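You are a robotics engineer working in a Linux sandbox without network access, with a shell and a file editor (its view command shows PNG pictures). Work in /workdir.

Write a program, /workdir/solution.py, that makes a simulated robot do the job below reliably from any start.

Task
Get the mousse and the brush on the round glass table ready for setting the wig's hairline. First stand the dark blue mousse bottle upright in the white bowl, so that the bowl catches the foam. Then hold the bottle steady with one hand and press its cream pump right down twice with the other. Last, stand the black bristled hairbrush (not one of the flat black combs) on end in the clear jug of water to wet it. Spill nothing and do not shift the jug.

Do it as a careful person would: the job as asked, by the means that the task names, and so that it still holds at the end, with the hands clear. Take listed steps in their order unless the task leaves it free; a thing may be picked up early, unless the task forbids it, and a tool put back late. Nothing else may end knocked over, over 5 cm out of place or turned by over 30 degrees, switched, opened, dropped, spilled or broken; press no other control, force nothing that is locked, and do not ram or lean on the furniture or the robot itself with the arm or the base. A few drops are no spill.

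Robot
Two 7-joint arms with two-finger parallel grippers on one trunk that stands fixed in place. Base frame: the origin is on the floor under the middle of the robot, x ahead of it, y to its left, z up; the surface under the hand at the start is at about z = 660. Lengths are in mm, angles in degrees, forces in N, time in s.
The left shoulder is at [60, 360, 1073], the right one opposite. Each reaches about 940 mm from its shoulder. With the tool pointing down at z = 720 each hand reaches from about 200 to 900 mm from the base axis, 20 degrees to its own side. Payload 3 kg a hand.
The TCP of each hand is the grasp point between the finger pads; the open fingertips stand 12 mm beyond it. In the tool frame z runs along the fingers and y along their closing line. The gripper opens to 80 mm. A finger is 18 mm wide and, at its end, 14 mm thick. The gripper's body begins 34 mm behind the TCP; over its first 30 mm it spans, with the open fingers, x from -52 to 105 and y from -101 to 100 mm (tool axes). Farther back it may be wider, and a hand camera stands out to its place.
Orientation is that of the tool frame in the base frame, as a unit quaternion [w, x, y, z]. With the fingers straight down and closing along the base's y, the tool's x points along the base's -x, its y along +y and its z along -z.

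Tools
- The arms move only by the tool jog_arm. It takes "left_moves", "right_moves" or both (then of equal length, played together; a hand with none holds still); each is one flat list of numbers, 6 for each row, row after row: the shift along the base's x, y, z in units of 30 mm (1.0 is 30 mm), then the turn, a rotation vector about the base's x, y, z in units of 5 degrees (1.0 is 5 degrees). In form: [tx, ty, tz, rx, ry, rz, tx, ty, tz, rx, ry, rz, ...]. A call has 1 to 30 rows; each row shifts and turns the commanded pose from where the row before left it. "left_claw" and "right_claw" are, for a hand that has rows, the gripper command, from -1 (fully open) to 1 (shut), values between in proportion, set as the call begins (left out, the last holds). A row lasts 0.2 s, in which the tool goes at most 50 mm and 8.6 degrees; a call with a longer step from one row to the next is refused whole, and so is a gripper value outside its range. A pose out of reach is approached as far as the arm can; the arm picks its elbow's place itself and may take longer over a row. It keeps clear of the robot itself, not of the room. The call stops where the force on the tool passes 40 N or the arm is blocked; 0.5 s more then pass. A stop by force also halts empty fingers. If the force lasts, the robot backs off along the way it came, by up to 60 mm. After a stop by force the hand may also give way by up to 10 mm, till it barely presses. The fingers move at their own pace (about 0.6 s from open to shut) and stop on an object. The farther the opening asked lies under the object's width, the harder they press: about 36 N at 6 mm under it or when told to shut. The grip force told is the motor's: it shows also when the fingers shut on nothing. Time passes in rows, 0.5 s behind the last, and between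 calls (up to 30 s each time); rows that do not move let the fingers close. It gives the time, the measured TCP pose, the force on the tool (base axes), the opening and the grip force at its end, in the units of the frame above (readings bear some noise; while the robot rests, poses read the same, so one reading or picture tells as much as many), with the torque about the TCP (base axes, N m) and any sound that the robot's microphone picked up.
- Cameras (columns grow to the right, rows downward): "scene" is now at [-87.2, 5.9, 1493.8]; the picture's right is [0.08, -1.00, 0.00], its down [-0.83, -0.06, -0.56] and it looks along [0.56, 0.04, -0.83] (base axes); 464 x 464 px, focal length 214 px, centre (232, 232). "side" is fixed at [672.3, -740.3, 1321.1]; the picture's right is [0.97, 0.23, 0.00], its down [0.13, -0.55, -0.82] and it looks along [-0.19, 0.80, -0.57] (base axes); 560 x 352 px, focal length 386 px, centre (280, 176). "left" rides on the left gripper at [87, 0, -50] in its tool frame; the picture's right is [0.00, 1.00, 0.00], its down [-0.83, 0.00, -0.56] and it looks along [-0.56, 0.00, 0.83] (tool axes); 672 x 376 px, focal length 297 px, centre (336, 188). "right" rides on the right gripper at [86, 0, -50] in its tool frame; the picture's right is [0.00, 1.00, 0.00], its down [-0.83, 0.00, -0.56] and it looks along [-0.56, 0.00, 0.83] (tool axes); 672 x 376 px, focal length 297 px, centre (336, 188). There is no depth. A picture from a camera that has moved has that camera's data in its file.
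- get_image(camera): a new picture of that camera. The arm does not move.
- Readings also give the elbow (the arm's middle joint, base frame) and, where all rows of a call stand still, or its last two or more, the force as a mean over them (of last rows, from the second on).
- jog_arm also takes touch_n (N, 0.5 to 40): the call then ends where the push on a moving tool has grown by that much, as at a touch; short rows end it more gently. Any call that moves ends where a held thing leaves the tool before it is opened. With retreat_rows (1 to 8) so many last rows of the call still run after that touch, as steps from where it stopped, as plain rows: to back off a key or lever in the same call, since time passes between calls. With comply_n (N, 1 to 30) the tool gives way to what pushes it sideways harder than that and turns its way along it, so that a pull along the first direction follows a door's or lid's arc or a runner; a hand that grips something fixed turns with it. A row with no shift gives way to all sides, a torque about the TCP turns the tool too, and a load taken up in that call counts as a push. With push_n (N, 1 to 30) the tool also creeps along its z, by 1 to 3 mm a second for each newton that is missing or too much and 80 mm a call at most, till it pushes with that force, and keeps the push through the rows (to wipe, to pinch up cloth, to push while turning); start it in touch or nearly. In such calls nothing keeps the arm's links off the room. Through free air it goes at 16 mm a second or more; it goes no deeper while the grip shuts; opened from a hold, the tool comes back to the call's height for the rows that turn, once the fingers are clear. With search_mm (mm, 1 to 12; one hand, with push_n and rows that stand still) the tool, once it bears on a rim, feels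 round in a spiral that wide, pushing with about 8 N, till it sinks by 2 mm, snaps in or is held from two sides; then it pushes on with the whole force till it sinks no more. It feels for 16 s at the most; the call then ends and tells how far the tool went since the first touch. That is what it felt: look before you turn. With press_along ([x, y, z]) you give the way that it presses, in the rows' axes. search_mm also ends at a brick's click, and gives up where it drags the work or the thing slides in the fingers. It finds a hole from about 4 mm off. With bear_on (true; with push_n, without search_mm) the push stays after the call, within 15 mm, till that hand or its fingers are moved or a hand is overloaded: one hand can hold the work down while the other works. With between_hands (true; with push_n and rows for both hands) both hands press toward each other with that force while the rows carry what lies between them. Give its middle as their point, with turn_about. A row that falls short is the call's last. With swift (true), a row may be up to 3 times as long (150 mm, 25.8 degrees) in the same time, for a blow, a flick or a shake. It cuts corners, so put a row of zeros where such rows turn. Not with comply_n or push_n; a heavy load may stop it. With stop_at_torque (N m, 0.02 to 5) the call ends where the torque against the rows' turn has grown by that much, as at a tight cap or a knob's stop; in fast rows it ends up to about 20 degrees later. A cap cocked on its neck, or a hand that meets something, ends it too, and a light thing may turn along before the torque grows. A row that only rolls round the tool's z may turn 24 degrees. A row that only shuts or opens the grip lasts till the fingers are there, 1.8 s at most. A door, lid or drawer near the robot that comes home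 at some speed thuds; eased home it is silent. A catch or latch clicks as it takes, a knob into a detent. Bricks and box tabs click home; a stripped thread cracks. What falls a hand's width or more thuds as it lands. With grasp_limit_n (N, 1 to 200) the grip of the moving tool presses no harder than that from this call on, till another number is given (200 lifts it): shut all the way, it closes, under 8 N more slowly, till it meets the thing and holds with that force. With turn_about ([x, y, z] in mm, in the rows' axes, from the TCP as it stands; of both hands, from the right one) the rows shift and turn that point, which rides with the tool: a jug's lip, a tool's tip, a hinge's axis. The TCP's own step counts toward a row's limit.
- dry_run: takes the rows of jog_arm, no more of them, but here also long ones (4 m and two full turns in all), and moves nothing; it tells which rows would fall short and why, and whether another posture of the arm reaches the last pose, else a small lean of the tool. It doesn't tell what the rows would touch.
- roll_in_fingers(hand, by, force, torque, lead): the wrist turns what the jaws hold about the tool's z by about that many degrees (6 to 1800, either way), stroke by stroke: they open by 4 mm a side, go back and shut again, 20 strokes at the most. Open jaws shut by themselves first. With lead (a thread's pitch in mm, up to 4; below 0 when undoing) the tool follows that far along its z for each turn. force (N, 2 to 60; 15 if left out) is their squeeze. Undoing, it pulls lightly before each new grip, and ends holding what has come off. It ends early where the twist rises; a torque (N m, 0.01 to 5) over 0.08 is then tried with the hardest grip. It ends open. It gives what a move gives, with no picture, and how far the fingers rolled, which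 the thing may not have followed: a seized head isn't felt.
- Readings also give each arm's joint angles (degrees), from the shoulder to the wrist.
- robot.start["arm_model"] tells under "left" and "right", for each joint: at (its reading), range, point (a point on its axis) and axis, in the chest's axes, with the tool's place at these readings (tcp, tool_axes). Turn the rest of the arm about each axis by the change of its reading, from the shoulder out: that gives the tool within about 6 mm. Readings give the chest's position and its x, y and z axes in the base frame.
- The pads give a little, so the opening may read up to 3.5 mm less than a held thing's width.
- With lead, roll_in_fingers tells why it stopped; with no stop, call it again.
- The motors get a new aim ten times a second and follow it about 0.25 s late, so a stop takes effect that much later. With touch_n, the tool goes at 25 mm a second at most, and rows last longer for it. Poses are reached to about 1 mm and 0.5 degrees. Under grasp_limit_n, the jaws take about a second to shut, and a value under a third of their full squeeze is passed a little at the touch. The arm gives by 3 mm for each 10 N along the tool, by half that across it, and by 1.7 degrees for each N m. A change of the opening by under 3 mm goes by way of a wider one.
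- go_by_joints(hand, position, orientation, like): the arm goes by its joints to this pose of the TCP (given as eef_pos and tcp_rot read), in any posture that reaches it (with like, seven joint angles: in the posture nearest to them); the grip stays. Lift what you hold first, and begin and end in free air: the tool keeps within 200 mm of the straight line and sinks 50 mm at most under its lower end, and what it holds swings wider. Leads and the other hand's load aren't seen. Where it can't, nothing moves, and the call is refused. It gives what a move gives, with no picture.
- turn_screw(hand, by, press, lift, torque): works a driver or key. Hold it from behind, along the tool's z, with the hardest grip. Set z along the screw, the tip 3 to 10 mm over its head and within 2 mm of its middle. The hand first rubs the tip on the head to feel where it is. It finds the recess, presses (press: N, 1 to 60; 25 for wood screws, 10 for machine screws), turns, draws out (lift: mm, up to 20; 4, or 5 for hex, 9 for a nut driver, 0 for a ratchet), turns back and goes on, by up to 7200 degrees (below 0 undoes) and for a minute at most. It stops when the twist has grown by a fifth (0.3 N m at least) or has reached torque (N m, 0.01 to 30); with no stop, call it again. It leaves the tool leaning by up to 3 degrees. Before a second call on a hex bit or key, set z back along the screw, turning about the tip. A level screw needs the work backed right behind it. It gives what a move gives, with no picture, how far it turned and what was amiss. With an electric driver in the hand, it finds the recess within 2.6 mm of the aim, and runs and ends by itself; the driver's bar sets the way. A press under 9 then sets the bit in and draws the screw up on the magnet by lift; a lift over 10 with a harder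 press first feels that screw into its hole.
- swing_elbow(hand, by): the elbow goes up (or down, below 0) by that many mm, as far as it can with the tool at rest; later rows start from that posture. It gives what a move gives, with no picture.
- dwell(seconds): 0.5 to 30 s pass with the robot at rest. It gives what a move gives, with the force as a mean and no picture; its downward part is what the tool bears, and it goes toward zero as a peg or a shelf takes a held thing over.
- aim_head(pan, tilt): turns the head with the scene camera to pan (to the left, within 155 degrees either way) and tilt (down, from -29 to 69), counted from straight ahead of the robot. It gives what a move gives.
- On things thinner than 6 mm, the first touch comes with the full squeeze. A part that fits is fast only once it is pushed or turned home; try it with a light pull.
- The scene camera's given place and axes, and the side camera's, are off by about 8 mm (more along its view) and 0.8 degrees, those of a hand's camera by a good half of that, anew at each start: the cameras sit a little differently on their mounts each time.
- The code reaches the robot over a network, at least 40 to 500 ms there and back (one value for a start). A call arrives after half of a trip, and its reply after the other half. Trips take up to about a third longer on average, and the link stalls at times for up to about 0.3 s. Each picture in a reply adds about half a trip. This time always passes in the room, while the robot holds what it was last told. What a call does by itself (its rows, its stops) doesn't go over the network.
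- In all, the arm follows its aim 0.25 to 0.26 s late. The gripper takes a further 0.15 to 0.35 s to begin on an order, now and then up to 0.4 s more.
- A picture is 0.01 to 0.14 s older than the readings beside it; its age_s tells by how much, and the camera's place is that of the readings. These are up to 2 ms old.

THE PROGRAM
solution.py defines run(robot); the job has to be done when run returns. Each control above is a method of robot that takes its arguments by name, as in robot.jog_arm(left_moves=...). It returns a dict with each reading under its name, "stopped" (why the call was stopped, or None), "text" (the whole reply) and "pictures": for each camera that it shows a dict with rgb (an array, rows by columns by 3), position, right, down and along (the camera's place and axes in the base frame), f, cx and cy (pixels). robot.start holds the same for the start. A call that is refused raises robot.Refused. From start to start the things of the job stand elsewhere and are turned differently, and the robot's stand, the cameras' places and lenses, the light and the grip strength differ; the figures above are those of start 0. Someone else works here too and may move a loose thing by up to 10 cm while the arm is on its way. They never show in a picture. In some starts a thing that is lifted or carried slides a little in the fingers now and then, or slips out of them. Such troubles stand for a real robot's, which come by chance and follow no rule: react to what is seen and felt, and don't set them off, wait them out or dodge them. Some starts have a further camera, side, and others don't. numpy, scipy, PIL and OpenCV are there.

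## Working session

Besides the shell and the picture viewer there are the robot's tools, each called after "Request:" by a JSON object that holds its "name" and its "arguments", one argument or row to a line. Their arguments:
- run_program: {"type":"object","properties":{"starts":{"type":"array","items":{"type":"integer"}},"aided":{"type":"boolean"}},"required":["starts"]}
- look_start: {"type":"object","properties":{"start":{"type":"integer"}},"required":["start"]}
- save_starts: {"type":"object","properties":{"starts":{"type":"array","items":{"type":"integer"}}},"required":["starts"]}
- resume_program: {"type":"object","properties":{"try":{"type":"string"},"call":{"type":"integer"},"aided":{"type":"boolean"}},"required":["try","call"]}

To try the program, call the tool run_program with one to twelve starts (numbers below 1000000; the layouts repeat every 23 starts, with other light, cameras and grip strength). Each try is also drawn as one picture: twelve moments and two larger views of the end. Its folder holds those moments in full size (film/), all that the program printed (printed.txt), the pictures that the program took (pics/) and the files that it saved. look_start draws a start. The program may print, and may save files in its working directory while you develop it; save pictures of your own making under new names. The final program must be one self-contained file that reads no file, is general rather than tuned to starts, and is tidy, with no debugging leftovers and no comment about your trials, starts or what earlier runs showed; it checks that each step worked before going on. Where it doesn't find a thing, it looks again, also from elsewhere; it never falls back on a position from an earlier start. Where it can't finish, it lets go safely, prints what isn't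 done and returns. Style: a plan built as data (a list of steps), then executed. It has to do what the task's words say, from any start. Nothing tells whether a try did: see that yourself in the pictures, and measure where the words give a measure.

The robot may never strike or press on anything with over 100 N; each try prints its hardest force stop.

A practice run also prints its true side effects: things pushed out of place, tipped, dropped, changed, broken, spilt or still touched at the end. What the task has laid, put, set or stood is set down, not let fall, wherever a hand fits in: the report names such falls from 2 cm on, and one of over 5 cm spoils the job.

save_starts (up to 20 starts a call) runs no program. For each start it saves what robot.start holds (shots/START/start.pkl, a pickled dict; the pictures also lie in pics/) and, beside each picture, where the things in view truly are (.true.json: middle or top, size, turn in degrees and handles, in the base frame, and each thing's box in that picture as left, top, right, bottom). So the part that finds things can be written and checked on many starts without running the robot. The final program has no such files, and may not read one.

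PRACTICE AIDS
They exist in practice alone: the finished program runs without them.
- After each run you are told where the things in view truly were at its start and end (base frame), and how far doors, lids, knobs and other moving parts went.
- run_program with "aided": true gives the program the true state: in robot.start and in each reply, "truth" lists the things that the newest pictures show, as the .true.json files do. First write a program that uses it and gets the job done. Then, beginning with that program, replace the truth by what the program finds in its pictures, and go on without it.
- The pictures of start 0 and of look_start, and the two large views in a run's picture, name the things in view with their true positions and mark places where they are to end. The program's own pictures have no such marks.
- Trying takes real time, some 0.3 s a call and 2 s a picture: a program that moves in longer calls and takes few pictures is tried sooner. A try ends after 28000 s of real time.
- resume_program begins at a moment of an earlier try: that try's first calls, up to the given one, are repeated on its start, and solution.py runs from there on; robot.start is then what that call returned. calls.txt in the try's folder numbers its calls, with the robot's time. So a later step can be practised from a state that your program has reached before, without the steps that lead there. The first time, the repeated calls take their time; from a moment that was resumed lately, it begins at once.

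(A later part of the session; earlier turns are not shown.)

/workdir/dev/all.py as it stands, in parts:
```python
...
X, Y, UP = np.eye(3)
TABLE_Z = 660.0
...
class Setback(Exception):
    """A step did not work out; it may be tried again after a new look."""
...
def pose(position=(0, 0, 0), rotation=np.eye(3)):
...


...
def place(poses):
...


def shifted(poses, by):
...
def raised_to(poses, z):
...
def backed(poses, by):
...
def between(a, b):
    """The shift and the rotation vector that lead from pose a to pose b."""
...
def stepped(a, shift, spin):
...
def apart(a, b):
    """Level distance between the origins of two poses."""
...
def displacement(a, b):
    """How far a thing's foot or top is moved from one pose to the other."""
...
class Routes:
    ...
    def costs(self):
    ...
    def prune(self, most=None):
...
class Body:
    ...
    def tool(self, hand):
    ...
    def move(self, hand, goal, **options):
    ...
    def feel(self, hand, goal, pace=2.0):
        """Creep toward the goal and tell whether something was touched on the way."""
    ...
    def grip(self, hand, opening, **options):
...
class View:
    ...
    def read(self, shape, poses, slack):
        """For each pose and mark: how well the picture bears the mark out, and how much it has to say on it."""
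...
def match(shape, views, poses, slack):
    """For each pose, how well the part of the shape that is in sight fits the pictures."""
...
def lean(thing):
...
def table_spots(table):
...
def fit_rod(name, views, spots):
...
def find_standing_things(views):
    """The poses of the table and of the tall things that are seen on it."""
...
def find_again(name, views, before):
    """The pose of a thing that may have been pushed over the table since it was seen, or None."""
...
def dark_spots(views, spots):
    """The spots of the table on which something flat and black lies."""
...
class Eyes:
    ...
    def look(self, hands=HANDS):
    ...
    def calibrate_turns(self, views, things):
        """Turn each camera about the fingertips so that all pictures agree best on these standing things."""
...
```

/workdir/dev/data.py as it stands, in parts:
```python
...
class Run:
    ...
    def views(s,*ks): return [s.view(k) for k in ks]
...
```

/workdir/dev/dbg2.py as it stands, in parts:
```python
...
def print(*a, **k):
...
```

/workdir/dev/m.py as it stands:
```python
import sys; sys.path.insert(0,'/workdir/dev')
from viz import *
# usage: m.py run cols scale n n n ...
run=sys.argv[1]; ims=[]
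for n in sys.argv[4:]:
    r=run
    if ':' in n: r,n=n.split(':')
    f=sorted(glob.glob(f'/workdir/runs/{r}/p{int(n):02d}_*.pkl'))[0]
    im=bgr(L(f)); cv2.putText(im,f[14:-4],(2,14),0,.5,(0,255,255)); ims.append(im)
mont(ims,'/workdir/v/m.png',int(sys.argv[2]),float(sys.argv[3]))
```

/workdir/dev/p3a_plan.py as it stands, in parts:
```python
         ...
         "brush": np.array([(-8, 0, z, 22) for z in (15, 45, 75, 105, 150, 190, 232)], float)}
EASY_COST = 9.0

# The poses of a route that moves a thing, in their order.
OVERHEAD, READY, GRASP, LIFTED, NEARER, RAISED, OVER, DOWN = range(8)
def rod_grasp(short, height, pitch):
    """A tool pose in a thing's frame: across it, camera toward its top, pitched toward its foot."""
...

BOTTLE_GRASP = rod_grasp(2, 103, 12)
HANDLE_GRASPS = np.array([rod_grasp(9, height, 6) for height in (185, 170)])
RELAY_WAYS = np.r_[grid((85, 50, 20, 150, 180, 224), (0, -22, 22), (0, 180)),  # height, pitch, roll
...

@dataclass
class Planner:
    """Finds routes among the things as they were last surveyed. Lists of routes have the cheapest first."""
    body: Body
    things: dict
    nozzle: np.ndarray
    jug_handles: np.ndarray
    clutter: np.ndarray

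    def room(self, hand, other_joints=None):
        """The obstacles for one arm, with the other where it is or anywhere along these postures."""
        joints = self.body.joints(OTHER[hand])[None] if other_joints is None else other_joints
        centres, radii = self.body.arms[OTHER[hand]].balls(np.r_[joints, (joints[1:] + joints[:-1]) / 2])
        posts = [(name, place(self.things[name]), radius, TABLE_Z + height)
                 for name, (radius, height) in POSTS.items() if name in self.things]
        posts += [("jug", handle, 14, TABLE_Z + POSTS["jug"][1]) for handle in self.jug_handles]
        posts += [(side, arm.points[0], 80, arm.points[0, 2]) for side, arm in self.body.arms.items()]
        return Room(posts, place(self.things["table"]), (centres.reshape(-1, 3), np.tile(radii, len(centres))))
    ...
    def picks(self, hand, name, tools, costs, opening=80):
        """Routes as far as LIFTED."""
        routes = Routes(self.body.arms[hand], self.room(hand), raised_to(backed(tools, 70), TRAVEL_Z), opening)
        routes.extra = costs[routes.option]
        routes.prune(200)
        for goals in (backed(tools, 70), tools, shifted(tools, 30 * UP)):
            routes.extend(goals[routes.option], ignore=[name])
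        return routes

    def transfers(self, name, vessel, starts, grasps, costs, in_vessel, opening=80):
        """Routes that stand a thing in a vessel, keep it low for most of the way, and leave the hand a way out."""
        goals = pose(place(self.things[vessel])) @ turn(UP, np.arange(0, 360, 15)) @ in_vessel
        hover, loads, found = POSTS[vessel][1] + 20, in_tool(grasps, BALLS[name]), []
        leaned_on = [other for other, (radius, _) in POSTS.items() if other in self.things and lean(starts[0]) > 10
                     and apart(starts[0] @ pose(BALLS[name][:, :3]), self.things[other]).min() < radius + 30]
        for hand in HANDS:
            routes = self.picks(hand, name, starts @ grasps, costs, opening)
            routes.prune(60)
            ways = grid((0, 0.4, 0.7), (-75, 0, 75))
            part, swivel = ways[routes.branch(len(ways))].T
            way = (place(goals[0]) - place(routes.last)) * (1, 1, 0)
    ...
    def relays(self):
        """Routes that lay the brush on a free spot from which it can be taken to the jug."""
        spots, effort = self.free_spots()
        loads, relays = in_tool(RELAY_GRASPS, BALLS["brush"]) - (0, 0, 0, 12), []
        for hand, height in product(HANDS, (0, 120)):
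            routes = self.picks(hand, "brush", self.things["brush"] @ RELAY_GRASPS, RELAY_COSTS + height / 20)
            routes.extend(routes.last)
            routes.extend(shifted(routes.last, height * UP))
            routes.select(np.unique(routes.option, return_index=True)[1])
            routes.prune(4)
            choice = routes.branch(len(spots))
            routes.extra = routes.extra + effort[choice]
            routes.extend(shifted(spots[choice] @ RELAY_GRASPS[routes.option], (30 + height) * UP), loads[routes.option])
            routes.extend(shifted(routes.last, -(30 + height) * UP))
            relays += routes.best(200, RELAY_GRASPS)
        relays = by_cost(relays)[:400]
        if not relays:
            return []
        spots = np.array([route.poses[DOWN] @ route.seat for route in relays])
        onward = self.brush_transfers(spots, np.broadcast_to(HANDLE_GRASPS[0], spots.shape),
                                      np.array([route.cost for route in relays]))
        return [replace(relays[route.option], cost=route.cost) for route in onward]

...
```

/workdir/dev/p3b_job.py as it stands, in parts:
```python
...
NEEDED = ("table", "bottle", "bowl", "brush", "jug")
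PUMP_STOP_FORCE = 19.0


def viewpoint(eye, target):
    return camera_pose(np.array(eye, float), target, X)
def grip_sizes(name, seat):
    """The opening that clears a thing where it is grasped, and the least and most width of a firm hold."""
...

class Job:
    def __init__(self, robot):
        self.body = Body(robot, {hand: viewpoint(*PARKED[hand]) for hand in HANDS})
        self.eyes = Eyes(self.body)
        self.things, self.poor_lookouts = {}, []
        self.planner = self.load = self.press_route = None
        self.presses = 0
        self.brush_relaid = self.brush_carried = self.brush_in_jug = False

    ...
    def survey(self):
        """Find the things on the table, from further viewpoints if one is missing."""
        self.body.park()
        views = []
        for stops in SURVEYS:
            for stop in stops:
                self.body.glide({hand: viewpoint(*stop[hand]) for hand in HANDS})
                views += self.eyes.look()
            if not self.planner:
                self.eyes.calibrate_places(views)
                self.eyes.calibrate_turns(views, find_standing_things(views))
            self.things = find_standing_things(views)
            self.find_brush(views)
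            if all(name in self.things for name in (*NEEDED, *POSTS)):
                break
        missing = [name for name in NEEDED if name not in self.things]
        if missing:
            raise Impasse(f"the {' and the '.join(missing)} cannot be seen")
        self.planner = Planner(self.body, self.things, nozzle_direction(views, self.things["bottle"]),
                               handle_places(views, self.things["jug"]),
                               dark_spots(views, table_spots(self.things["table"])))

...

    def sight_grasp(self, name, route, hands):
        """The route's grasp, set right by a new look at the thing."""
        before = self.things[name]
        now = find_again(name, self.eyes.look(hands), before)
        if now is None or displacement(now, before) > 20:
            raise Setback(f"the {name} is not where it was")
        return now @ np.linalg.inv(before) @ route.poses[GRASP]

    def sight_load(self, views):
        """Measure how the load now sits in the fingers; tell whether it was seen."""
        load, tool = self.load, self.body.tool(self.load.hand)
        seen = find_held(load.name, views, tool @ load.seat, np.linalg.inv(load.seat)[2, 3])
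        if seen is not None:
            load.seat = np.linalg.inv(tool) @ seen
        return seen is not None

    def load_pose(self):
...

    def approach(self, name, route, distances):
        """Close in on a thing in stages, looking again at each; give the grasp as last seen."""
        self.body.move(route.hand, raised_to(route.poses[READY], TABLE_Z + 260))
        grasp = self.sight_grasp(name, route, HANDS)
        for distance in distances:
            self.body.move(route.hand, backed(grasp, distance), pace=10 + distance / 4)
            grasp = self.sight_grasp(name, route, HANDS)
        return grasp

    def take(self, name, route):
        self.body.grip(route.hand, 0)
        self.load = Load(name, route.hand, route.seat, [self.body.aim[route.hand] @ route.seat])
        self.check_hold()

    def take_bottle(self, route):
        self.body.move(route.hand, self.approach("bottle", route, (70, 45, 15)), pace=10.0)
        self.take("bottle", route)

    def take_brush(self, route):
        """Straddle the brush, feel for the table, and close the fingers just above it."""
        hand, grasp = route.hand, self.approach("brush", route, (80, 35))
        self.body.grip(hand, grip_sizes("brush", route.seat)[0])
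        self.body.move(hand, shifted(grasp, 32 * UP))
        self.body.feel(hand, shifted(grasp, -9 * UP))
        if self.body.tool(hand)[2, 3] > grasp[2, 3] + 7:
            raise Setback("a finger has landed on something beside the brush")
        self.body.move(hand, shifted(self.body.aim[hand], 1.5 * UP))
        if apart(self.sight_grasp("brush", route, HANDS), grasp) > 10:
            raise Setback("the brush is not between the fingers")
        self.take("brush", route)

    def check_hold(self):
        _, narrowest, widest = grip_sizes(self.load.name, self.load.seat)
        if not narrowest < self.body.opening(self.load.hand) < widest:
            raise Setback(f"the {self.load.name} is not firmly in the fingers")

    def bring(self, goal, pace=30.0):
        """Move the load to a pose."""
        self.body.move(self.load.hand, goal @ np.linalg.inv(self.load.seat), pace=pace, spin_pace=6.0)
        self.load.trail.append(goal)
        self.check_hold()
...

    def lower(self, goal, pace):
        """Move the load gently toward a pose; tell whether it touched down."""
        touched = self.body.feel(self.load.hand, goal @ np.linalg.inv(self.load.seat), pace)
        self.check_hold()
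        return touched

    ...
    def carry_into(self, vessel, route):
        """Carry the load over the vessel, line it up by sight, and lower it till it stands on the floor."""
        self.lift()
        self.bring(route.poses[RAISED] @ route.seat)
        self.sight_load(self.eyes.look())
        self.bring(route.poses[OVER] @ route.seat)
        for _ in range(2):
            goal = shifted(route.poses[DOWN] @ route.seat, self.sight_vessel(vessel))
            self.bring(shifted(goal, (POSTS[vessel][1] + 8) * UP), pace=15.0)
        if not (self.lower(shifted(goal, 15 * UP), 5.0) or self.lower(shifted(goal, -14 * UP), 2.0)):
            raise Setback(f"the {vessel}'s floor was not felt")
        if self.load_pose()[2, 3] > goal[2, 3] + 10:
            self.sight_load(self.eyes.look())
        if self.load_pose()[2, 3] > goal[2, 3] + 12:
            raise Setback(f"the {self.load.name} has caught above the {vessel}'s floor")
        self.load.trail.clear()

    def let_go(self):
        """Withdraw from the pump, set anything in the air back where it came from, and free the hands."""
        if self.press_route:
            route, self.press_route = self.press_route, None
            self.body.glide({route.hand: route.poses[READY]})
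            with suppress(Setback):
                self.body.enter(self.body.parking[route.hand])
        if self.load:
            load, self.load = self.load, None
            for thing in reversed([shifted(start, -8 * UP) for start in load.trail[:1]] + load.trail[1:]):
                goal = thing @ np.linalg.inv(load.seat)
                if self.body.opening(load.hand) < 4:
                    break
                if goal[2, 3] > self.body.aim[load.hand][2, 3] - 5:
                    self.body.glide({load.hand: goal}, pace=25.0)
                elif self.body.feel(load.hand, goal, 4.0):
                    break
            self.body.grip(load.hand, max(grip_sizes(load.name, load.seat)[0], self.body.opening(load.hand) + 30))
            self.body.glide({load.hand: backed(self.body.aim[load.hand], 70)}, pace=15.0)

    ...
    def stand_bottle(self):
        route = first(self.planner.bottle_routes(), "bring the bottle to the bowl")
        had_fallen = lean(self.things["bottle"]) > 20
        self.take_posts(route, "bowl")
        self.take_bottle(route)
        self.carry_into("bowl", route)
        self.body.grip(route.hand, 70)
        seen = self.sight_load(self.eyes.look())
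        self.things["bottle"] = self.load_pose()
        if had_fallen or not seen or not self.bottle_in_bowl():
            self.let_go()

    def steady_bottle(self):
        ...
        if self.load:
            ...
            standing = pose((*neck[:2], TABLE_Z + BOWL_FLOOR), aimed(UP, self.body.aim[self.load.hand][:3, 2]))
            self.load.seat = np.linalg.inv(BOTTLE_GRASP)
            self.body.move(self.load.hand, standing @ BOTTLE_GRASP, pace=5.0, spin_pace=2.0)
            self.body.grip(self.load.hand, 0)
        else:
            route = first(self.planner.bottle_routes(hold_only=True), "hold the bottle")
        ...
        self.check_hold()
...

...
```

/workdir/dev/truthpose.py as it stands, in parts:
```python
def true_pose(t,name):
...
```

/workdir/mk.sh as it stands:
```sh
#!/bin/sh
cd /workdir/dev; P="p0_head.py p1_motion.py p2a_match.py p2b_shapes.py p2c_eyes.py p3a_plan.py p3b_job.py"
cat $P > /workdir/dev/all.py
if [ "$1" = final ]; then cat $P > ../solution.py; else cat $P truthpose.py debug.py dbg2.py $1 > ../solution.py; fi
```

```bash
cd /workdir/dev && cat ed.py && cat > /tmp/e1.py <<'E'
exec(open('ed.py').read())
import re
f='p3b_job.py'; s=open(f).read()
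def r(a,b):
    global s
    assert s.count(a)==1,(s.count(a),a); s=s.replace(a,b)
def sp(a,b,new):
    global s
    i=s.index(a); j=s.index(b,i); s=s[:i]+new+s[j:]
r('PUMP_STOP_FORCE = 19.0\n','''PUMP_STOP_FORCE = 19.0
STRIDES = {"bottle": 20.0, "brush": 150.0}  # how far each is carried between two checks of the hold
MOST_REGRASPS = 3
''')
sp('@dataclass\nclass Load','class Job','''@dataclass
class Load:
    """A held thing, its pose in the tool frame, and the poses by which it came from just over the table."""
    name: str
    hand: str
    seat: np.ndarray
    width: float
    trail: list


''')
r('''        self.things, self.poor_lookouts = {}, []
''','''        self.things, self.poor_lookouts, self.poor_grasps = {}, [], []
''')
r('self.presses = 0\n','self.presses = self.slides = 0\n')
r('''dark_spots(views, table_spots(self.things["table"])))''','''dark_spots(views, table_spots(self.things["table"])), self.poor_grasps)''')
sp('    def sight_grasp','    def sight_load','''    def sight_grasp(self, name, route, last_seen=None):
        """The route's grasp, set right by a new look; last_seen stands where the thing is too near to be made out."""
        before = self.things[name]
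        now = find_again(name, self.eyes.look(), before)
        if now is None and last_seen is not None:
            return last_seen
        if now is None or displacement(now, before) > 20:
            raise Setback(f"the {name} is not where it was")
        return now @ np.linalg.inv(before) @ route.poses[GRASP]

''')
sp('    def approach','    def lower','''    def approach(self, name, route, distances):
        """Close in on a thing in stages, looking again at each; give the grasp as last seen."""
        self.poor_grasps.append(route.poses[GRASP])
        self.body.move(route.hand, raised_to(route.poses[READY], TABLE_Z + 260))
        grasp = self.sight_grasp(name, route)
        for distance in distances:
            self.body.move(route.hand, backed(grasp, distance), pace=10 + distance / 4)
            grasp = self.sight_grasp(name, route, grasp if distance < 40 else None)
        return grasp

    def take(self, name, hand, seat):
        self.body.grip(hand, 0)
        self.load = Load(name, hand, seat, self.body.opening(hand), [])
        self.check_hold()
        self.poor_grasps.clear()

    def take_bottle(self, route):
        self.body.move(route.hand, self.approach("bottle", route, (70, 45, 15)), pace=10.0)
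        self.take("bottle", route.hand, route.seat)

    def take_brush(self, route):
        """Straddle the brush, feel for the table, and close the fingers just above it."""
        hand, grasp = route.hand, self.approach("brush", route, (80, 35))
        self.body.grip(hand, grip_sizes("brush", route.seat)[0])
        self.body.move(hand, shifted(grasp, 32 * UP))
        self.body.feel(hand, shifted(grasp, -9 * UP), 1.5)
        if self.body.tool(hand)[2, 3] > grasp[2, 3] + 7:
            raise Setback("a finger has landed on something beside the brush")
        self.body.move(hand, shifted(self.body.aim[hand], 1.5 * UP))
        if apart(self.sight_grasp("brush", route, grasp), grasp) > 10:
            raise Setback("the brush is not between the fingers")
        self.take("brush", hand, route.seat)

    def check_hold(self):
        """Tell by the fingers' opening if the load is gone, or if the bottle has slid to its collar or its pump."""
        load, opening = self.load, self.body.opening(self.load.hand)
        _, narrowest, widest = grip_sizes(load.name, load.seat)
        firm = narrowest < opening < widest
        if load.name == "bottle" and opening < load.width - 0.8:
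            load.seat, load.width = np.linalg.inv(COLLAR_GRASP if firm else PUMP_GRASP), opening
            self.slides += 1
            firm &= self.slides > MOST_REGRASPS or apart(self.load_pose(), self.things["bowl"]) < 40
        if not firm:
            raise Setback(f"the {load.name} is not firmly in the fingers")

    def bring(self, goal, pace=25.0, skimming=False):
        """Move the load to a pose in stages; while it skims the free table it can be set down at any of them."""
        load, start = self.load, self.body.aim[self.load.hand]
        shift, spin = between(start, goal @ np.linalg.inv(load.seat))
        parts = np.linspace(0, 1, int(np.linalg.norm(shift[:2]) / STRIDES[load.name]) + 2)[1:, None]
        for stage in stepped(start, parts * shift, parts * spin) @ load.seat:
            self.body.move(load.hand, stage @ np.linalg.inv(load.seat), pace=min(pace, STRIDES[load.name] / 2),
                           spin_pace=6.0)
            self.check_hold()
            load.trail = [stage] if skimming else [*load.trail, stage]

    def lift(self):
        self.load.trail = [shifted(self.body.aim[self.load.hand] @ self.load.seat, SKIM_HEIGHT * UP)]
        self.bring(self.load.trail[0], pace=10.0, skimming=True)

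''')
r('''        self.lift()
        self.bring(route.poses[RAISED] @ route.seat)
''','''        self.lift()
        self.bring(route.poses[NEARER] @ route.seat, skimming=True)
        self.bring(route.poses[RAISED] @ route.seat)
''')
r('''            for thing in reversed([shifted(start, -8 * UP) for start in load.trail[:1]] + load.trail[1:]):''',
'''            for thing in load.trail[::-1] + [shifted(lowest, -(SKIM_HEIGHT + 12) * UP) for lowest in load.trail[:1]]:''')
r('self.body.feel(load.hand, goal, 4.0)','self.body.feel(load.hand, goal, 3.0)')
r('''            self.load.seat = np.linalg.inv(BOTTLE_GRASP)
            self.body.move(self.load.hand, standing @ BOTTLE_GRASP, pace=5.0, spin_pace=2.0)
            self.body.grip(self.load.hand, 0)
''','''            self.body.move(self.load.hand, standing @ BOTTLE_GRASP, pace=5.0, spin_pace=2.0)
            self.take("bottle", self.load.hand, np.linalg.inv(BOTTLE_GRASP))
''')
r('''            self.take_bottle(route)
            self.load.trail.clear()
        self.check_hold()
''','''            self.take_bottle(route)
''')
open(f,'w').write(s)

f='p3a_plan.py'; s=open(f).read()
r('BOTTLE_GRASP = rod_grasp(2, 103, 12)\n','BOTTLE_GRASP, COLLAR_GRASP, PUMP_GRASP = (rod_grasp(2, height, 12) for height in (103, 129, 161))\n')
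r('EASY_COST = 9.0\n','SKIM_HEIGHT, RIM_CLEARANCE = 30.0, 28.0\nEASY_COST = 9.0\n')
r('    clutter: np.ndarray\n','    clutter: np.ndarray\n    poor_grasps: list\n')
r('''        routes.extra = costs[routes.option]
        routes.prune(200)''','''        routes.extra = (costs + 3 * sum(displacement(tools, tried) < 25 for tried in self.poor_grasps))[routes.option]
        routes.prune(200)''')
r('shifted(tools, 30 * UP)):','shifted(tools, SKIM_HEIGHT * UP)):')
r('POSTS[vessel][1] + 20, in_tool','POSTS[vessel][1] + RIM_CLEARANCE, in_tool')
r('(30 + height) * UP), loads','(SKIM_HEIGHT + height) * UP), loads')
r('-(30 + height) * UP))','-(SKIM_HEIGHT + height) * UP))')
open(f,'w').write(s)
f='offl.py'; s=open(f).read()
r('12)]+w)','12)]+w,[])')
open(f,'w').write(s)
E
python3 /tmp/e1.py && cd .. && ./mk.sh && cat /tmp/a1.py && cat par.sh
```

```text
def rep(f,*pairs):
    f='/workdir/dev/'+f+'.py'; s=open(f).read()
    for a,b in zip(pairs[::2],pairs[1::2]):
        assert s.count(a)==1,(s.count(a),a)
        s=s.replace(a,b)
    open(f,'w').write(s)
def span(f,a,b,new):
    f='/workdir/dev/'+f+'.py'; s=open(f).read()
    assert s.count(a)==1,(s.count(a),a)
    i=s.index(a); j=s.index(b,i+1) if b else len(s)
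    open(f,'w').write(s[:i]+new+s[j:])
exec(open('/workdir/dev/offl.py').read())
print(rod_grasp(9,0,42)[:3,2])
for s in range(int(sys.argv[1]),23,2):
    p=mk(s); t=time.time(); rs=p.bottle_routes(); o=f'{s}: {D(rs)} noz{angle_between(rs[0].poses[2][:3,2],p.nozzle):.0f} hi{apart(rs[0].poses[RAISED],rs[0].poses[OVER]):.0f} z{rs[0].poses[OVER][2,3]:.0f}'
    p.things['bottle']=shifted(p.things['bowl'],4*UP); rs=p.brush_routes(); o+=' direct '+D(rs)
    if not rs or rs[0].cost>EASY_COST:
        rs=p.relays(); o+=f' relay {D(rs)} {apart(rs[0].poses[GRASP],rs[0].poses[DOWN]):.0f}'; p.things['brush']=rs[0].poses[DOWN]@rs[0].seat; rs=p.brush_routes()
    print(o,D(rs),f'hi{apart(rs[0].poses[RAISED],rs[0].poses[OVER]):.0f} h{H(rs[0].poses[OVER])} harm',p.harm_of_fall((rs[0].poses[OVER]@rs[0].seat)[None]),round(time.time()-t),flush=True)
#!/bin/bash
export OMP_NUM_THREADS=1; cd /workdir; (python3 $1 0 ${@:2} > /tmp/o0 2>&1 & python3 $1 1 ${@:2} > /tmp/o1 2>&1; wait); cat /tmp/o0 /tmp/o1
```

```bash
cd /workdir && ./par.sh /tmp/a1.py
```

```text
[ 0.7  0.  -0.7]
0: l18 c18.3 noz158 hi143 z852 direct l0 c10.2 relay r19 c11.5 105 l0 c8.7 hi235 h59 harm [2.5] 19
2: r11 c21.0 noz140 hi141 z852 direct - relay l1 c8.7 91 l0 c5.0 hi178 h-120 harm [0.] 16
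4: l1 c17.3 noz36 hi207 z852 direct - relay l1 c13.8 169 l0 c7.3 hi266 h-90 harm [0.] 16
6: l2 c18.5 noz16 hi115 z852 direct - relay l1 c9.3 71 l0 c7.3 hi274 h-90 harm [0.] 16
8: l2 c24.4 noz41 hi115 z852 direct - relay l1 c13.0 246 l0 c6.3 hi190 h-75 harm [0.6] 18
10: r5 c19.4 noz159 hi163 z852 direct - relay l1 c8.7 91 l0 c4.7 hi173 h-135 harm [0.] 17
12: l0 c16.0 noz14 hi176 z852 direct - relay r1 c15.6 153 l0 c4.4 hi192 h59 harm [0.] 16
14: r23 c21.1 noz17 hi162 z852 direct - relay r6 c12.1 136 l0 c7.4 hi284 h-90 harm [0.] 14
16: r0 c22.9 noz14 hi197 z852 direct r0 c11.3 relay r30 c12.3 73 r0 c8.0 hi200 h-15 harm [1.5] 14
18: l23 c17.4 noz31 hi176 z852 direct - relay r1 c16.2 96 l0 c8.4 hi248 h29 harm [3.] 19
20: r7 c15.9 noz24 hi152 z852 direct - relay l1 c9.8 62 l0 c5.2 hi197 h-120 harm [0.] 18
22: r4 c21.5 noz151 hi132 z852 direct - relay l1 c11.8 118 l0 c7.5 hi195 h75 harm [0.] 17
[ 0.7  0.  -0.7]
1: r5 c22.3 noz148 hi217 z852 direct - relay l1 c9.8 74 l0 c6.6 hi253 h-75 harm [0.1] 17
3: r7 c17.0 noz36 hi144 z852 direct - relay r1 c5.9 141 l0 c4.4 hi203 h45 harm [0.] 15
5: r4 c16.1 noz41 hi127 z852 direct - relay l1 c16.3 348 l0 c6.0 hi157 h75 harm [0.7] 16
7: l3 c21.4 noz38 hi125 z852 direct r0 c8.7 r0 c8.7 hi284 h-30 harm [0.4] 7
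9: r9 c18.4 noz32 hi142 z852 direct - relay r1 c8.6 130 l0 c7.0 hi225 h59 harm [2.1] 19
11: r4 c18.3 noz41 hi201 z852 direct - relay r1 c12.8 79 l0 c5.1 hi214 h59 harm [0.] 17
13: l16 c17.3 noz160 hi122 z852 direct - relay r6 c11.0 63 r0 c6.6 hi233 h75 harm [0.] 18
15: r7 c15.1 noz27 hi140 z852 direct - relay l1 c7.2 197 l0 c5.0 hi190 h-90 harm [0.] 15
17: l20 c16.2 noz35 hi191 z852 direct l0 c7.2 l0 c7.2 hi241 h75 harm [0.] 7
19: r6 c19.4 noz162 hi166 z852 direct - relay l1 c9.3 120 l0 c5.7 hi153 h-135 harm [0.] 16
21: r5 c15.5 noz22 hi175 z852 direct - relay r1 c16.8 145 l0 c7.5 hi223 h59 harm [1.7] 15
```

Request:
{"name": "run_program", "arguments": {
  "starts": [17,18,21,22,10,13],
  "aided": true
}}

```text
start 17: the program ran to its end; ended at 373 s after 229 calls; force stops 0; side effects: none; picture: runs/018_start17/film.png
truly, at the start (base frame, mm): foam mousse bottle middle [620.0, 252.0, 733.0], turned 63.0 degrees; tint bowl top [358.0, 66.0, 664.0], turned -180.0 degrees; foam mousse pump middle [621.0, 252.0, 821.0], slid to -0.0 (shut 0.0, open 13.0); vent brush middle [540.0, -82.0, 671.0], turned -173.0 degrees; water jug middle [771.0, 237.0, 717.0], turned 177.0 degrees; tint bowl middle [358.0, 66.0, 689.0], turned -180.0 degrees; yellow stick wax middle [777.0, -77.0, 760.0], slid to 8.0 (shut 0.0, open 8.0); yellow hair wax stick middle [777.0, -77.0, 718.0], turned 68.0 degrees
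truly, at the end (base frame, mm): foam mousse bottle middle [360.0, 65.0, 737.0], turned -5.0 degrees; tint bowl top [358.0, 66.0, 664.0], turned -180.0 degrees; foam mousse pump middle [360.0, 64.0, 825.0], slid to -0.0 (shut 0.0, open 13.0); vent brush middle [793.0, 276.0, 798.0], turned -107.0 degrees; water jug middle [771.0, 237.0, 717.0], turned 177.0 degrees; wide-tooth comb middle [590.0, 543.0, 663.0], turned -180.0 degrees
truly, parts that move: foam mousse pump slides from 0 (shut) to 13 (open) mm: -0 at the start, -0 to 13 on the way, -0 at the end; yellow stick wax slides from 0 (shut) to 8 (open) mm: 8 at the start, 8 to 8 on the way, 8 at the end; yellow wax stick twist base turns from 0 (shut) to 540 (open) degrees: 540 at the start, 540 to 540 on the way, 540 at the end
Setback: the bottle is not firmly in the fingers
Setback: stopped in row 6 (left hand): the held thing left the tool
Done.

start 18: the program ran to its end; ended at 288 s after 186 calls; force stops 0; side effects: none; picture: runs/018_start18/film.png
truly, at the start (base frame, mm): foam mousse bottle middle [480.0, -83.0, 733.0], turned 104.0 degrees; tint bowl top [391.0, 70.0, 664.0], turned 9.0 degrees; foam mousse pump middle [481.0, -82.0, 821.0], slid to -0.0 (shut 0.0, open 13.0); vent brush middle [687.0, -122.0, 671.0], turned 148.0 degrees; water jug middle [868.0, 256.0, 717.0], turned -133.0 degrees; yellow stick wax middle [777.0, -127.0, 760.0], slid to 8.0 (shut 0.0, open 8.0); yellow hair wax stick middle [777.0, -127.0, 718.0], turned 68.0 degrees
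truly, at the end (base frame, mm): foam mousse bottle middle [392.0, 71.0, 737.0], turned 147.0 degrees; tint bowl top [391.0, 70.0, 664.0], turned 9.0 degrees; foam mousse pump middle [393.0, 72.0, 825.0], slid to -0.0 (shut 0.0, open 13.0); vent brush middle [916.0, 288.0, 797.0], turned -151.0 degrees; water jug middle [868.0, 256.0, 717.0], turned -133.0 degrees; wide-tooth comb middle [590.0, 493.0, 663.0], turned -180.0 degrees
truly, parts that move: foam mousse pump slides from 0 (shut) to 13 (open) mm: -0 at the start, -0 to 13 on the way, -0 at the end; yellow stick wax slides from 0 (shut) to 8 (open) mm: 8 at the start, 8 to 8 on the way, 8 at the end; yellow wax stick twist base turns from 0 (shut) to 540 (open) degrees: 540 at the start, 540 to 540 on the way, 540 at the end
Done.

start 21: the program ran to its end; ended at 324 s after 192 calls; force stops 0; side effects: none; picture: runs/018_start21/film.png
truly, at the start (base frame, mm): foam mousse bottle middle [623.0, 192.0, 733.0], turned 146.0 degrees; tint bowl top [446.0, -39.0, 664.0], turned 138.0 degrees; foam mousse pump middle [624.0, 193.0, 821.0], slid to -0.0 (shut 0.0, open 13.0); vent brush middle [687.0, -122.0, 671.0], turned 148.0 degrees; water jug middle [812.0, 237.0, 717.0], turned -146.0 degrees; tint bowl middle [446.0, -39.0, 689.0], turned 138.0 degrees; yellow stick wax middle [777.0, -127.0, 760.0], slid to 8.0 (shut 0.0, open 8.0); yellow hair wax stick middle [777.0, -127.0, 718.0], turned 68.0 degrees; wide-tooth comb middle [590.0, 493.0, 663.0], turned -180.0 degrees
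truly, at the end (base frame, mm): foam mousse bottle middle [443.0, -29.0, 737.0], turned 161.0 degrees; tint bowl top [446.0, -39.0, 664.0], turned 138.0 degrees; foam mousse pump middle [444.0, -28.0, 825.0], slid to -0.0 (shut 0.0, open 13.0); vent brush middle [850.0, 280.0, 798.0], turned -126.0 degrees; water jug middle [812.0, 237.0, 717.0], turned -146.0 degrees; wide-tooth comb middle [590.0, 493.0, 663.0], turned -180.0 degrees
truly, parts that move: foam mousse pump slides from 0 (shut) to 13 (open) mm: -0 at the start, -0 to 13 on the way, -0 at the end; yellow stick wax slides from 0 (shut) to 8 (open) mm: 8 at the start, 8 to 8 on the way, 8 at the end; yellow wax stick twist base turns from 0 (shut) to 540 (open) degrees: 540 at the start, 540 to 540 on the way, 540 at the end
Done.

start 22: the program ran to its end; ended at 404 s after 198 calls; force stops 0; side effects: none; picture: runs/018_start22/film.png
truly, at the start (base frame, mm): foam mousse bottle middle [729.0, 128.0, 733.0], turned -57.0 degrees; tint bowl top [315.0, -25.0, 664.0], turned -114.0 degrees; foam mousse pump middle [728.0, 128.0, 821.0], slid to -0.0 (shut 0.0, open 13.0); vent brush middle [637.0, -122.0, 671.0], turned 148.0 degrees; water jug middle [701.0, 262.0, 717.0], turned -71.0 degrees; yellow stick wax middle [727.0, -127.0, 760.0], slid to 8.0 (shut 0.0, open 8.0); yellow hair wax stick middle [727.0, -127.0, 718.0], turned 68.0 degrees; yellow wax stick twist base middle [727.0, -127.0, 666.0], turned to 540.0 degrees (shut 0.0, open 540.0); tail comb middle [825.0, -14.0, 662.0], turned 115.0 degrees
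truly, at the end (base frame, mm): foam mousse bottle middle [317.0, -20.0, 737.0], turned 3.0 degrees; tint bowl top [315.0, -25.0, 664.0], turned -114.0 degrees; foam mousse pump middle [317.0, -22.0, 825.0], slid to -0.0 (shut 0.0, open 13.0); vent brush middle [695.0, 318.0, 795.0], turned -89.0 degrees; water jug middle [701.0, 262.0, 717.0], turned -71.0 degrees; wide-tooth comb middle [540.0, 493.0, 663.0], turned -180.0 degrees
truly, parts that move: foam mousse pump slides from 0 (shut) to 13 (open) mm: -0 at the start, -0 to 13 on the way, -0 at the end; yellow stick wax slides from 0 (shut) to 8 (open) mm: 8 at the start, 8 to 8 on the way, 8 at the end; yellow wax stick twist base turns from 0 (shut) to 540 (open) degrees: 540 at the start, 540 to 540 on the way, 540 at the end
Done.

start 10: the program ran to its end; ended at 432 s after 227 calls; force stops 0; side effects: none; picture: runs/018_start10/film.png
truly, at the start (base frame, mm): foam mousse bottle middle [586.0, 72.0, 733.0], turned -32.0 degrees; tint bowl top [346.0, 202.0, 664.0], turned 1.0 degrees; foam mousse pump middle [585.0, 71.0, 821.0], slid to -0.0 (shut 0.0, open 13.0); vent brush middle [637.0, -122.0, 671.0], turned 148.0 degrees; water jug middle [562.0, 216.0, 717.0], turned 149.0 degrees; yellow stick wax middle [727.0, -127.0, 760.0], slid to 8.0 (shut 0.0, open 8.0); yellow hair wax stick middle [727.0, -127.0, 718.0], turned 68.0 degrees; yellow wax stick twist base middle [727.0, -127.0, 666.0], turned to 540.0 degrees (shut 0.0, open 540.0); tint bowl middle [346.0, 202.0, 689.0], turned 1.0 degrees
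truly, at the end (base frame, mm): foam mousse bottle middle [349.0, 204.0, 737.0], turned -16.0 degrees; tint bowl top [346.0, 202.0, 664.0], turned 0.0 degrees; foam mousse pump middle [348.0, 203.0, 825.0], slid to -0.0 (shut 0.0, open 13.0); vent brush middle [541.0, 183.0, 797.0], turned 44.0 degrees; water jug middle [562.0, 216.0, 717.0], turned 149.0 degrees; wide-tooth comb middle [540.0, 493.0, 663.0], turned -180.0 degrees
truly, parts that move: foam mousse pump slides from 0 (shut) to 13 (open) mm: -0 at the start, -0 to 13 on the way, -0 at the end; yellow stick wax slides from 0 (shut) to 8 (open) mm: 8 at the start, 8 to 8 on the way, 8 at the end; yellow wax stick twist base turns from 0 (shut) to 540 (open) degrees: 540 at the start, 540 to 540 on the way, 540 at the end
Setback: the bottle is not firmly in the fingers
Done.

start 13: the program ran to its end; ended at 435 s after 251 calls; force stops 0; side effects: none; picture: runs/018_start13/film.png
truly, at the start (base frame, mm): foam mousse bottle middle [425.0, -81.0, 733.0], turned 134.0 degrees; tint bowl top [369.0, 113.0, 664.0], turned 135.0 degrees; foam mousse pump middle [426.0, -80.0, 821.0], slid to -0.0 (shut 0.0, open 13.0); vent brush middle [687.0, -172.0, 671.0], turned 148.0 degrees; water jug middle [715.0, 131.0, 717.0], turned -137.0 degrees; yellow stick wax middle [777.0, -177.0, 760.0], slid to 8.0 (shut 0.0, open 8.0); yellow hair wax stick middle [777.0, -177.0, 718.0], turned 68.0 degrees; tint bowl middle [369.0, 113.0, 689.0], turned 135.0 degrees; wide-tooth comb middle [590.0, 443.0, 663.0], turned -180.0 degrees
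truly, at the end (base frame, mm): foam mousse bottle middle [371.0, 113.0, 737.0], turned 140.0 degrees; tint bowl top [369.0, 113.0, 664.0], turned 135.0 degrees; foam mousse pump middle [372.0, 114.0, 825.0], slid to -0.0 (shut 0.0, open 13.0); vent brush middle [747.0, 179.0, 797.0], turned -118.0 degrees; water jug middle [715.0, 131.0, 717.0], turned -137.0 degrees; wide-tooth comb middle [590.0, 443.0, 663.0], turned -180.0 degrees
truly, parts that move: foam mousse pump slides from 0 (shut) to 13 (open) mm: -0 at the start, -0 to 13 on the way, -0 at the end; yellow stick wax slides from 0 (shut) to 8 (open) mm: 8 at the start, 8 to 8 on the way, 8 at the end; yellow wax stick twist base turns from 0 (shut) to 540 (open) degrees: 540 at the start, 540 to 540 on the way, 540 at the end
Setback: the bottle is not firmly in the fingers
Setback: the brush is not where it was
Done.
```

```bash
cd /workdir && cat > dev/scr.py <<'E'
import sys,re,glob
L={"table": 0.2, "wax stick": 0.35, "bowl": 0.28, "jug": 0.31, "bottle": 0.3, "brush": 0.35,"wet brush": 0.34}
K={'find':1,'find_in_jug':1,'find_again':.7,'find_held':.5}
for r in sorted(sum((glob.glob(f'/workdir/runs/{a}*') for a in sys.argv[1:]),[])):
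    out=[]; k=''; last=''
    for l in open(r+'/log.txt'):
        l=l.strip()
        m=re.match(r'SEE (\w+) ([a-z ]+) (-?[\d.]+) (OK|NO) (\[.*\]) lean (\d+)(?: err (\d+))?',l)
        if m:
            f,n,s,ok,p,ln,e=m.groups(); s=float(s); th=L[n]*K[f]; e=int(e or 0)
            odd=(n=='bottle' and int(ln)>5) or (n=='brush' and f=='find' and ln!='90')
            if s<th+.06 or e>(12 if n in('table','wet brush') else 7) or odd: out.append(f'{k}:{f[5:]} {n} {s}{"" if ok=="OK" else " NO"} e{e}'+(f' lean{ln}' if odd else ''))
        elif l.startswith('PLAN'):
            m=re.search(r'cost ([\d.]+)',l)
            if (m and float(m[1])>(26 if 'bottle' in l else 17 if 'relay' in l else 12)) or (not m and 'brush_r' not in l): out.append(l[5:])
        elif l.startswith('PRINT'):
            if 'Done' not in l: out.append(f'\n   {last} -> '+l[6:90]+'\n  ')
        elif l.startswith('REFUSED'): out.append('REF')
        else:
            k=l.split()[0]
            if ' pic ' not in l:
                last=re.sub(r' q \[.*','',l).replace('jog_a ','')
                if 'stopped' in l and 'changed' not in l and 'left the tool' not in l: out.append(k+':'+l[l.index('stopped'):][:90])
    print(r[14:],'|','; '.join(out))
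E
python3 dev/scr.py 018 017_start15 017_start16 017_start19 017_start20
```

```text
017_start15 | 147:held brush 0.39 e17
017_start16 | 110:held brush 0.41 e9
017_start19 | 147:held brush 0.26 e13
017_start20 | 
   91 l 188.6 [600.2, -49.8, 754.5] F [-0.3, 0.2, -0.4] op 80.0 0.0 -> Setback: the brush is not where it was
  ; brush_routes right opt 0 cost 22.7 0.5s; 120:stopped in row 19 (right hand): the force on the tool passed its limit at 40 N (the readin; lookouts right opt 346 cost 15.5 2.3s; 168:held brush 0.41 e12; 171:held brush 0.49 e8
018_start10 | 13: brush 0.39 e5; 
   31 r 74.2 [586.3, 66.7, 790.8] F [0.5, -0.2, -0.4] op 47.1 30.4 -> Setback: the bottle is not firmly in the fingers
  ; 50: brush 0.4 e4
018_start13 | 
   32 l 71.1 [421.9, -62.3, 791.3] F [0.4, -1.6, 3.4] op 46.9 38.9 -> Setback: the bottle is not firmly in the fingers
  ; 149:again brush 0.21 NO e4; 155:again brush 0.29 e5; 186:again brush 0.14 NO e134; 
   184 r 327.0 [436.2, -76.4, 753.0] F [0.7, 0.2, 0.8] op 79.6 0.1 -> Setback: the brush is not where it was
  ; 224:held brush 0.25 e11
018_start17 | 
   31 l 68.5 [616.8, 257.3, 793.9] F [-0.1, 0.5, -0.4] op 47.0 22.2 -> Setback: the bottle is not firmly in the fingers
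  ; lookouts right opt 328 cost 18.0 1.2s; 
   163 l 266.0 [672.4, 50.7, 704.1] F [-0.1, -0.2, 0.5] op 0.2 16.7 -> Setback: stopped in row 6 (left hand): the held thing left the tool
  ; 179:in_jug wet brush 0.17 NO e454; lookouts right opt 328 cost 18.0 2.3s; 203:held brush 0.4 e8; 207:held brush 0.5 e8; 210:held brush 0.49 e10
018_start18 | 108:again brush 0.3 e3; 114:again brush 0.16 NO e3; lookouts right opt 310 cost 23.1 2.4s; 160:held brush 0.36 e9
018_start21 | 51:held bottle 0.44 e8; 54:held bottle 0.42 e8; 118:again brush 0.24 NO e1; lookouts right opt 326 cost 15.4 2.5s; 165:held brush 0.41 e13; 169:held brush 0.47 e8; 172:held brush 0.47 e8
018_start22 | 148: bottle 0.35 e2; lookouts right opt 310 cost 19.0 2.5s; 172:held brush 0.38 e11; 198: bottle 0.35 e2
```

```bash
cd /workdir && cat dev/data.py dev/learn.py dev/truthpose.py; grep -h 'SEE find bottle' runs/01[6-8]*/log.txt | awk '{print $4}' | sort | uniq -c | awk '{printf "%s:%s ",$2,$1}'; echo; grep -h 'SEE find brush' runs/01[6-8]*/log.txt | awk '{print $4}' | sort | uniq -c | awk '{printf "%s:%s ",$2,$1}'
```

```text
import sys; sys.path.insert(0,'/workdir/dev')
from viz import *
import os,time
for f in ['p0_head','p1_motion','truthpose']: exec(open(f'/workdir/dev/{f}.py').read())
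np.set_printoptions(suppress=True,precision=1,linewidth=200)
def files(run): return sorted(glob.glob(f'/workdir/runs/{run}/p[0-9]*.pkl'),key=lambda f:int(os.path.basename(f)[1:].split('_')[0]))
def load(f):
    P=pickle.load(open(f,'rb')); P['rgb']=cv2.imdecode(P['png'],1); P['file']=f; return P
def toolof(P,h=None):
    h=h or P['cam']; s=P['state']; return pose(s[h+'_eef_pos'],Rotation.from_quat(np.roll(s[h+'_tcp_rot'],-1)).as_matrix())
RUNS=['011_start0','012_start1','012_start2','012_start6']+[f'015_start{k}' for k in (3,4,5,7,8,9,10,11,12,13)]
exec(open('/workdir/dev/p2a_match.py').read())
def camof(P): return pose(P['position'],np.array([P['right'],P['down'],P['along']]).T)
for f in ('p2b_shapes','p2c_eyes'):
    if os.path.exists(f'/workdir/dev/{f}.py'): exec(open(f'/workdir/dev/{f}.py').read())
class Rb: pass
class Run:
    def __init__(s,name,cal=True):
        r=Rb(); r.start=pickle.load(open(f'/workdir/runs/{name}/start.pkl','rb')); s.body=Body(r,{}); s.eyes=Eyes(s.body); s.F=files(name); s.name=name
        s.tags=[os.path.basename(f)[:-4].split('_',2)[2] for f in s.F]
        f=f'/workdir/runs/{name}/cal.pkl'
        if cal and os.path.exists(f): s.eyes.errors=pickle.load(open(f,'rb'))
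        else: s.eyes.calibrate_places(s.views(*range(6)))
    def view(s,k):
        P=load(s.F[k]); s.body.state=P['state']; v=s.eyes.view(P['cam'],P); v.P=P; v.truth=P['truth']; return v
    def views(s,*ks): return [s.view(k) for k in ks]
def draw(v,shapes,im=None):
    im=bgr(v.P).copy() if im is None else im
    for shape,T in shapes:
        L_=np.linalg.inv(v.camera)@T; p=carry(L_,shape[:,:3]); a=shape[:,3:6]@L_[:3,:3].T; n=shape[:,6:9]@L_[:3,:3].T
        p=p+shape[:,9:10]*unit(np.cross(p,a))
        for q,c,ok in zip(v.pixels(p),shape[:,10],(n*p).sum(1)<=0):
            if ok and np.abs(q).max()<2000: cv2.circle(im,(int(q[0]*4),int(q[1]*4)),3,[(0,255,0),(0,0,255),(255,0,255),(255,255,0),(255,0,0),(0,255,255)][int(c)],-1,cv2.LINE_AA,2)
    return im
def rect(v,T,a,b,ar,br,s=3,o=(0,0,0)):
    A=np.arange(ar[0],ar[1],1/s);B=np.arange(br[1],br[0],-1/s)
    Xs=np.array(o,float)+A[None,:,None]*np.array(a,float)+B[:,None,None]*np.array(b,float)
    uv=v.pixels(carry(np.linalg.inv(v.camera)@T,Xs.reshape(-1,3))).reshape(len(B),len(A),2).astype(np.float32)
    return cv2.remap(bgr(v.P),uv,None,cv2.INTER_CUBIC)
def lines(im,ar,br,s,g=10):
    h=im.copy()
    for x in range(int(np.ceil(ar[0]/g))*g,int(ar[1]),g):
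        cv2.line(h,(int((x-ar[0])*s),0),(int((x-ar[0])*s),9999),(0,255,0) if x%50 else (0,0,255))
        if x%50==0: cv2.putText(im,str(x),(int((x-ar[0])*s),12),0,.4,(0,255,255))
    for y in range(int(np.ceil(br[0]/g))*g,int(br[1]),g):
        cv2.line(h,(0,int((br[1]-y)*s)),(9999,int((br[1]-y)*s)),(0,255,0) if y%50 else (0,0,255))
        if y%50==0: cv2.putText(im,str(y),(0,int((br[1]-y)*s)),0,.4,(0,255,255))
    return cv2.addWeighted(im,.78,h,.22,0)
exec(open('/workdir/dev/data.py').read())
def feats(groups,poses,views,slack):
    shape=np.vstack(groups); M=np.zeros((len(shape),len(groups)),np.float32); i=0
    for j,g in enumerate(groups): M[i:i+len(g),j]=g[:,11]/np.abs(g[:,11]).sum(); i+=len(g)
    out=[]
    for chunk in np.array_split(poses,len(poses)//600+1):
        rd=[v.read(shape,chunk,slack) for v in views]
        out.append((sum(a*b for a,b in rd)/(sum(b for _,b in rd)+0.2))@M)
    return np.concatenate(out).astype(np.float32)
def sets(R):
    k=0
    while k<len(R.F):
        t=R.tags[k]
        if 'survey' in t: n=6
        elif t=='stand_bottle' and R.F[k].split('_')[-3]==R.F[k+1].split('_')[-3]: k+=2; continue
        else: n=2
        if k+n<=len(R.F): yield k,t,list(range(k,k+n))
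        k+=n
def train(D,names,T=25,l2=0.5,l1=0.0,w0=None,mask=None):
    """D: list of (Fpos, Fneg, margin)"""
    from scipy.optimize import minimize
    from scipy.special import logsumexp
    mask=np.ones(len(names)) if mask is None else mask
    def f(w):
        w=w*mask; L=0; g=np.zeros_like(w)
        for P,N,m in D:
            sp=P@w; sn=N@w+m; a=logsumexp(sp); b=logsumexp(np.r_[sp,sn]); L+=b-a
            g+=np.exp(sp-b)@P+np.exp(sn-b)@N-np.exp(sp-a)@P
        s=np.sqrt(w*w+1e-3)
        return L/len(D)+l2*1e-3*w@w+l1*s.sum(),(g/len(D)+l2*2e-3*w+l1*w/s)*mask
    w=minimize(f,np.ones(len(names))*.5 if w0 is None else w0,jac=True,method='L-BFGS-B',options=dict(maxiter=120)).x*mask
    return w
def true_pose(t,name):
    try:
        if name in('table','wax stick'):
            c=np.array(t['yellow hair wax stick']['centre']); c[2]=660
            return pose(c+[-183,365,0] if name=='table' else c)
        if name=='bowl': b=t['tint bowl']; return pose([*b.get('centre',b.get('top'))[:2],660])
        if name=='jug': j=t['water jug']; return pose(np.array([*j['centre'][:2],660])-9*heading(j['yaw']))
        if name=='bottle':
            c=np.array(t['foam mousse bottle']['centre']); a=-unit(np.array(t['foam mousse pump']['axis']))
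            return pose(c-73*a,aimed(a,X if a[2]>.7 else -UP))
        b=t['vent brush']; a=np.radians(b['tilt']); z=-heading(b['yaw'])*np.cos(a)+UP*np.sin(a)
        return pose(b['centre'],aimed(z,-UP+1e-3*X))@pose((6,0,-127.5))
    except KeyError: return None
0.32:2 0.33:1 0.34:2 0.35:3 0.38:3 0.39:3 0.40:1 0.41:3 0.42:1 0.43:7 0.44:14 0.45:18 0.46:11 0.47:5 0.48:2 0.49:1 0.50:4 0.51:6 0.52:4 0.53:3 0.54:2 0.55:2 0.56:1 
0.39:1 0.40:1 0.41:3 0.42:2 0.44:3 0.45:4 0.46:8 0.47:14 0.48:4 0.49:1 0.50:3 0.51:4 0.52:6 0.53:10 0.54:5 0.55:3 0.57:1 0.58:1 
```

```bash
cd /workdir && cat > /tmp/b1.py <<'E'
exec(open('/workdir/dev/learn.py').read())
runs=[os.path.basename(r) for r in sorted(sum((glob.glob(f'/workdir/runs/{a}*') for a in sys.argv[2:]),[]))][int(sys.argv[1])::2]
for name in runs:
    R=Run(name); vs=R.views(*range(6)); f=f'/workdir/runs/{name}/cal.pkl'
    if not os.path.exists(f):
        R.eyes.calibrate_turns(vs,find_standing_things(vs)); pickle.dump(R.eyes.errors,open(f,'wb'))
    t=vs[-1].truth; tab=true_pose(t,'table'); B=true_pose(t,'brush'); sp=table_spots(tab)
    near=np.linalg.norm((sp-place(B@pose(110*UP)))[:,:2],axis=1)<170
    a=fit_rod('brush',vs,sp[near]); b=fit_rod('brush',vs,sp[~near])
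    print(name,f'true {a.score:.2f} false {b.score:.2f}',place(b.pose)-place(tab),round(float(lean(b.pose))),flush=True)
E
./par.sh /tmp/b1.py 016 017 018_start10 018_start13 018_start2; python3 dev/m.py 018_start10 3 0.62 0 1 2 3 4 5
```

```text
016_start14 true 0.42 false 0.31 [-434.6   45.8   20.7] 85
017_start15 true 0.51 false 0.35 [-188.1  292.5   45.7] 106
017_start17 true 0.54 false 0.33 [-126.4  317.3   48.9] 106
017_start19 true 0.45 false 0.37 [-143.8  341.4   34.4] 101
018_start10 true 0.39 false 0.31 [-105.8  340.1   37.8] 101
018_start21 true 0.47 false 0.37 [-419.3   94.4   60.4] 115
016_start17 true 0.52 false 0.31 [ 87.  413.8   7. ] 80
017_start16 true 0.51 false 0.35 [-53.8 360.3  39.1] 104
017_start18 true 0.46 false 0.33 [-402.8  128.5   68. ] 120
017_start20 true 0.46 false 0.33 [-18.8 424.8   9. ] 81
018_start13 true 0.44 false 0.38 [-445.2   -4.    -5.4] 40
018_start22 true 0.47 false 0.35 [-326.5  138.4   67. ] 115
```

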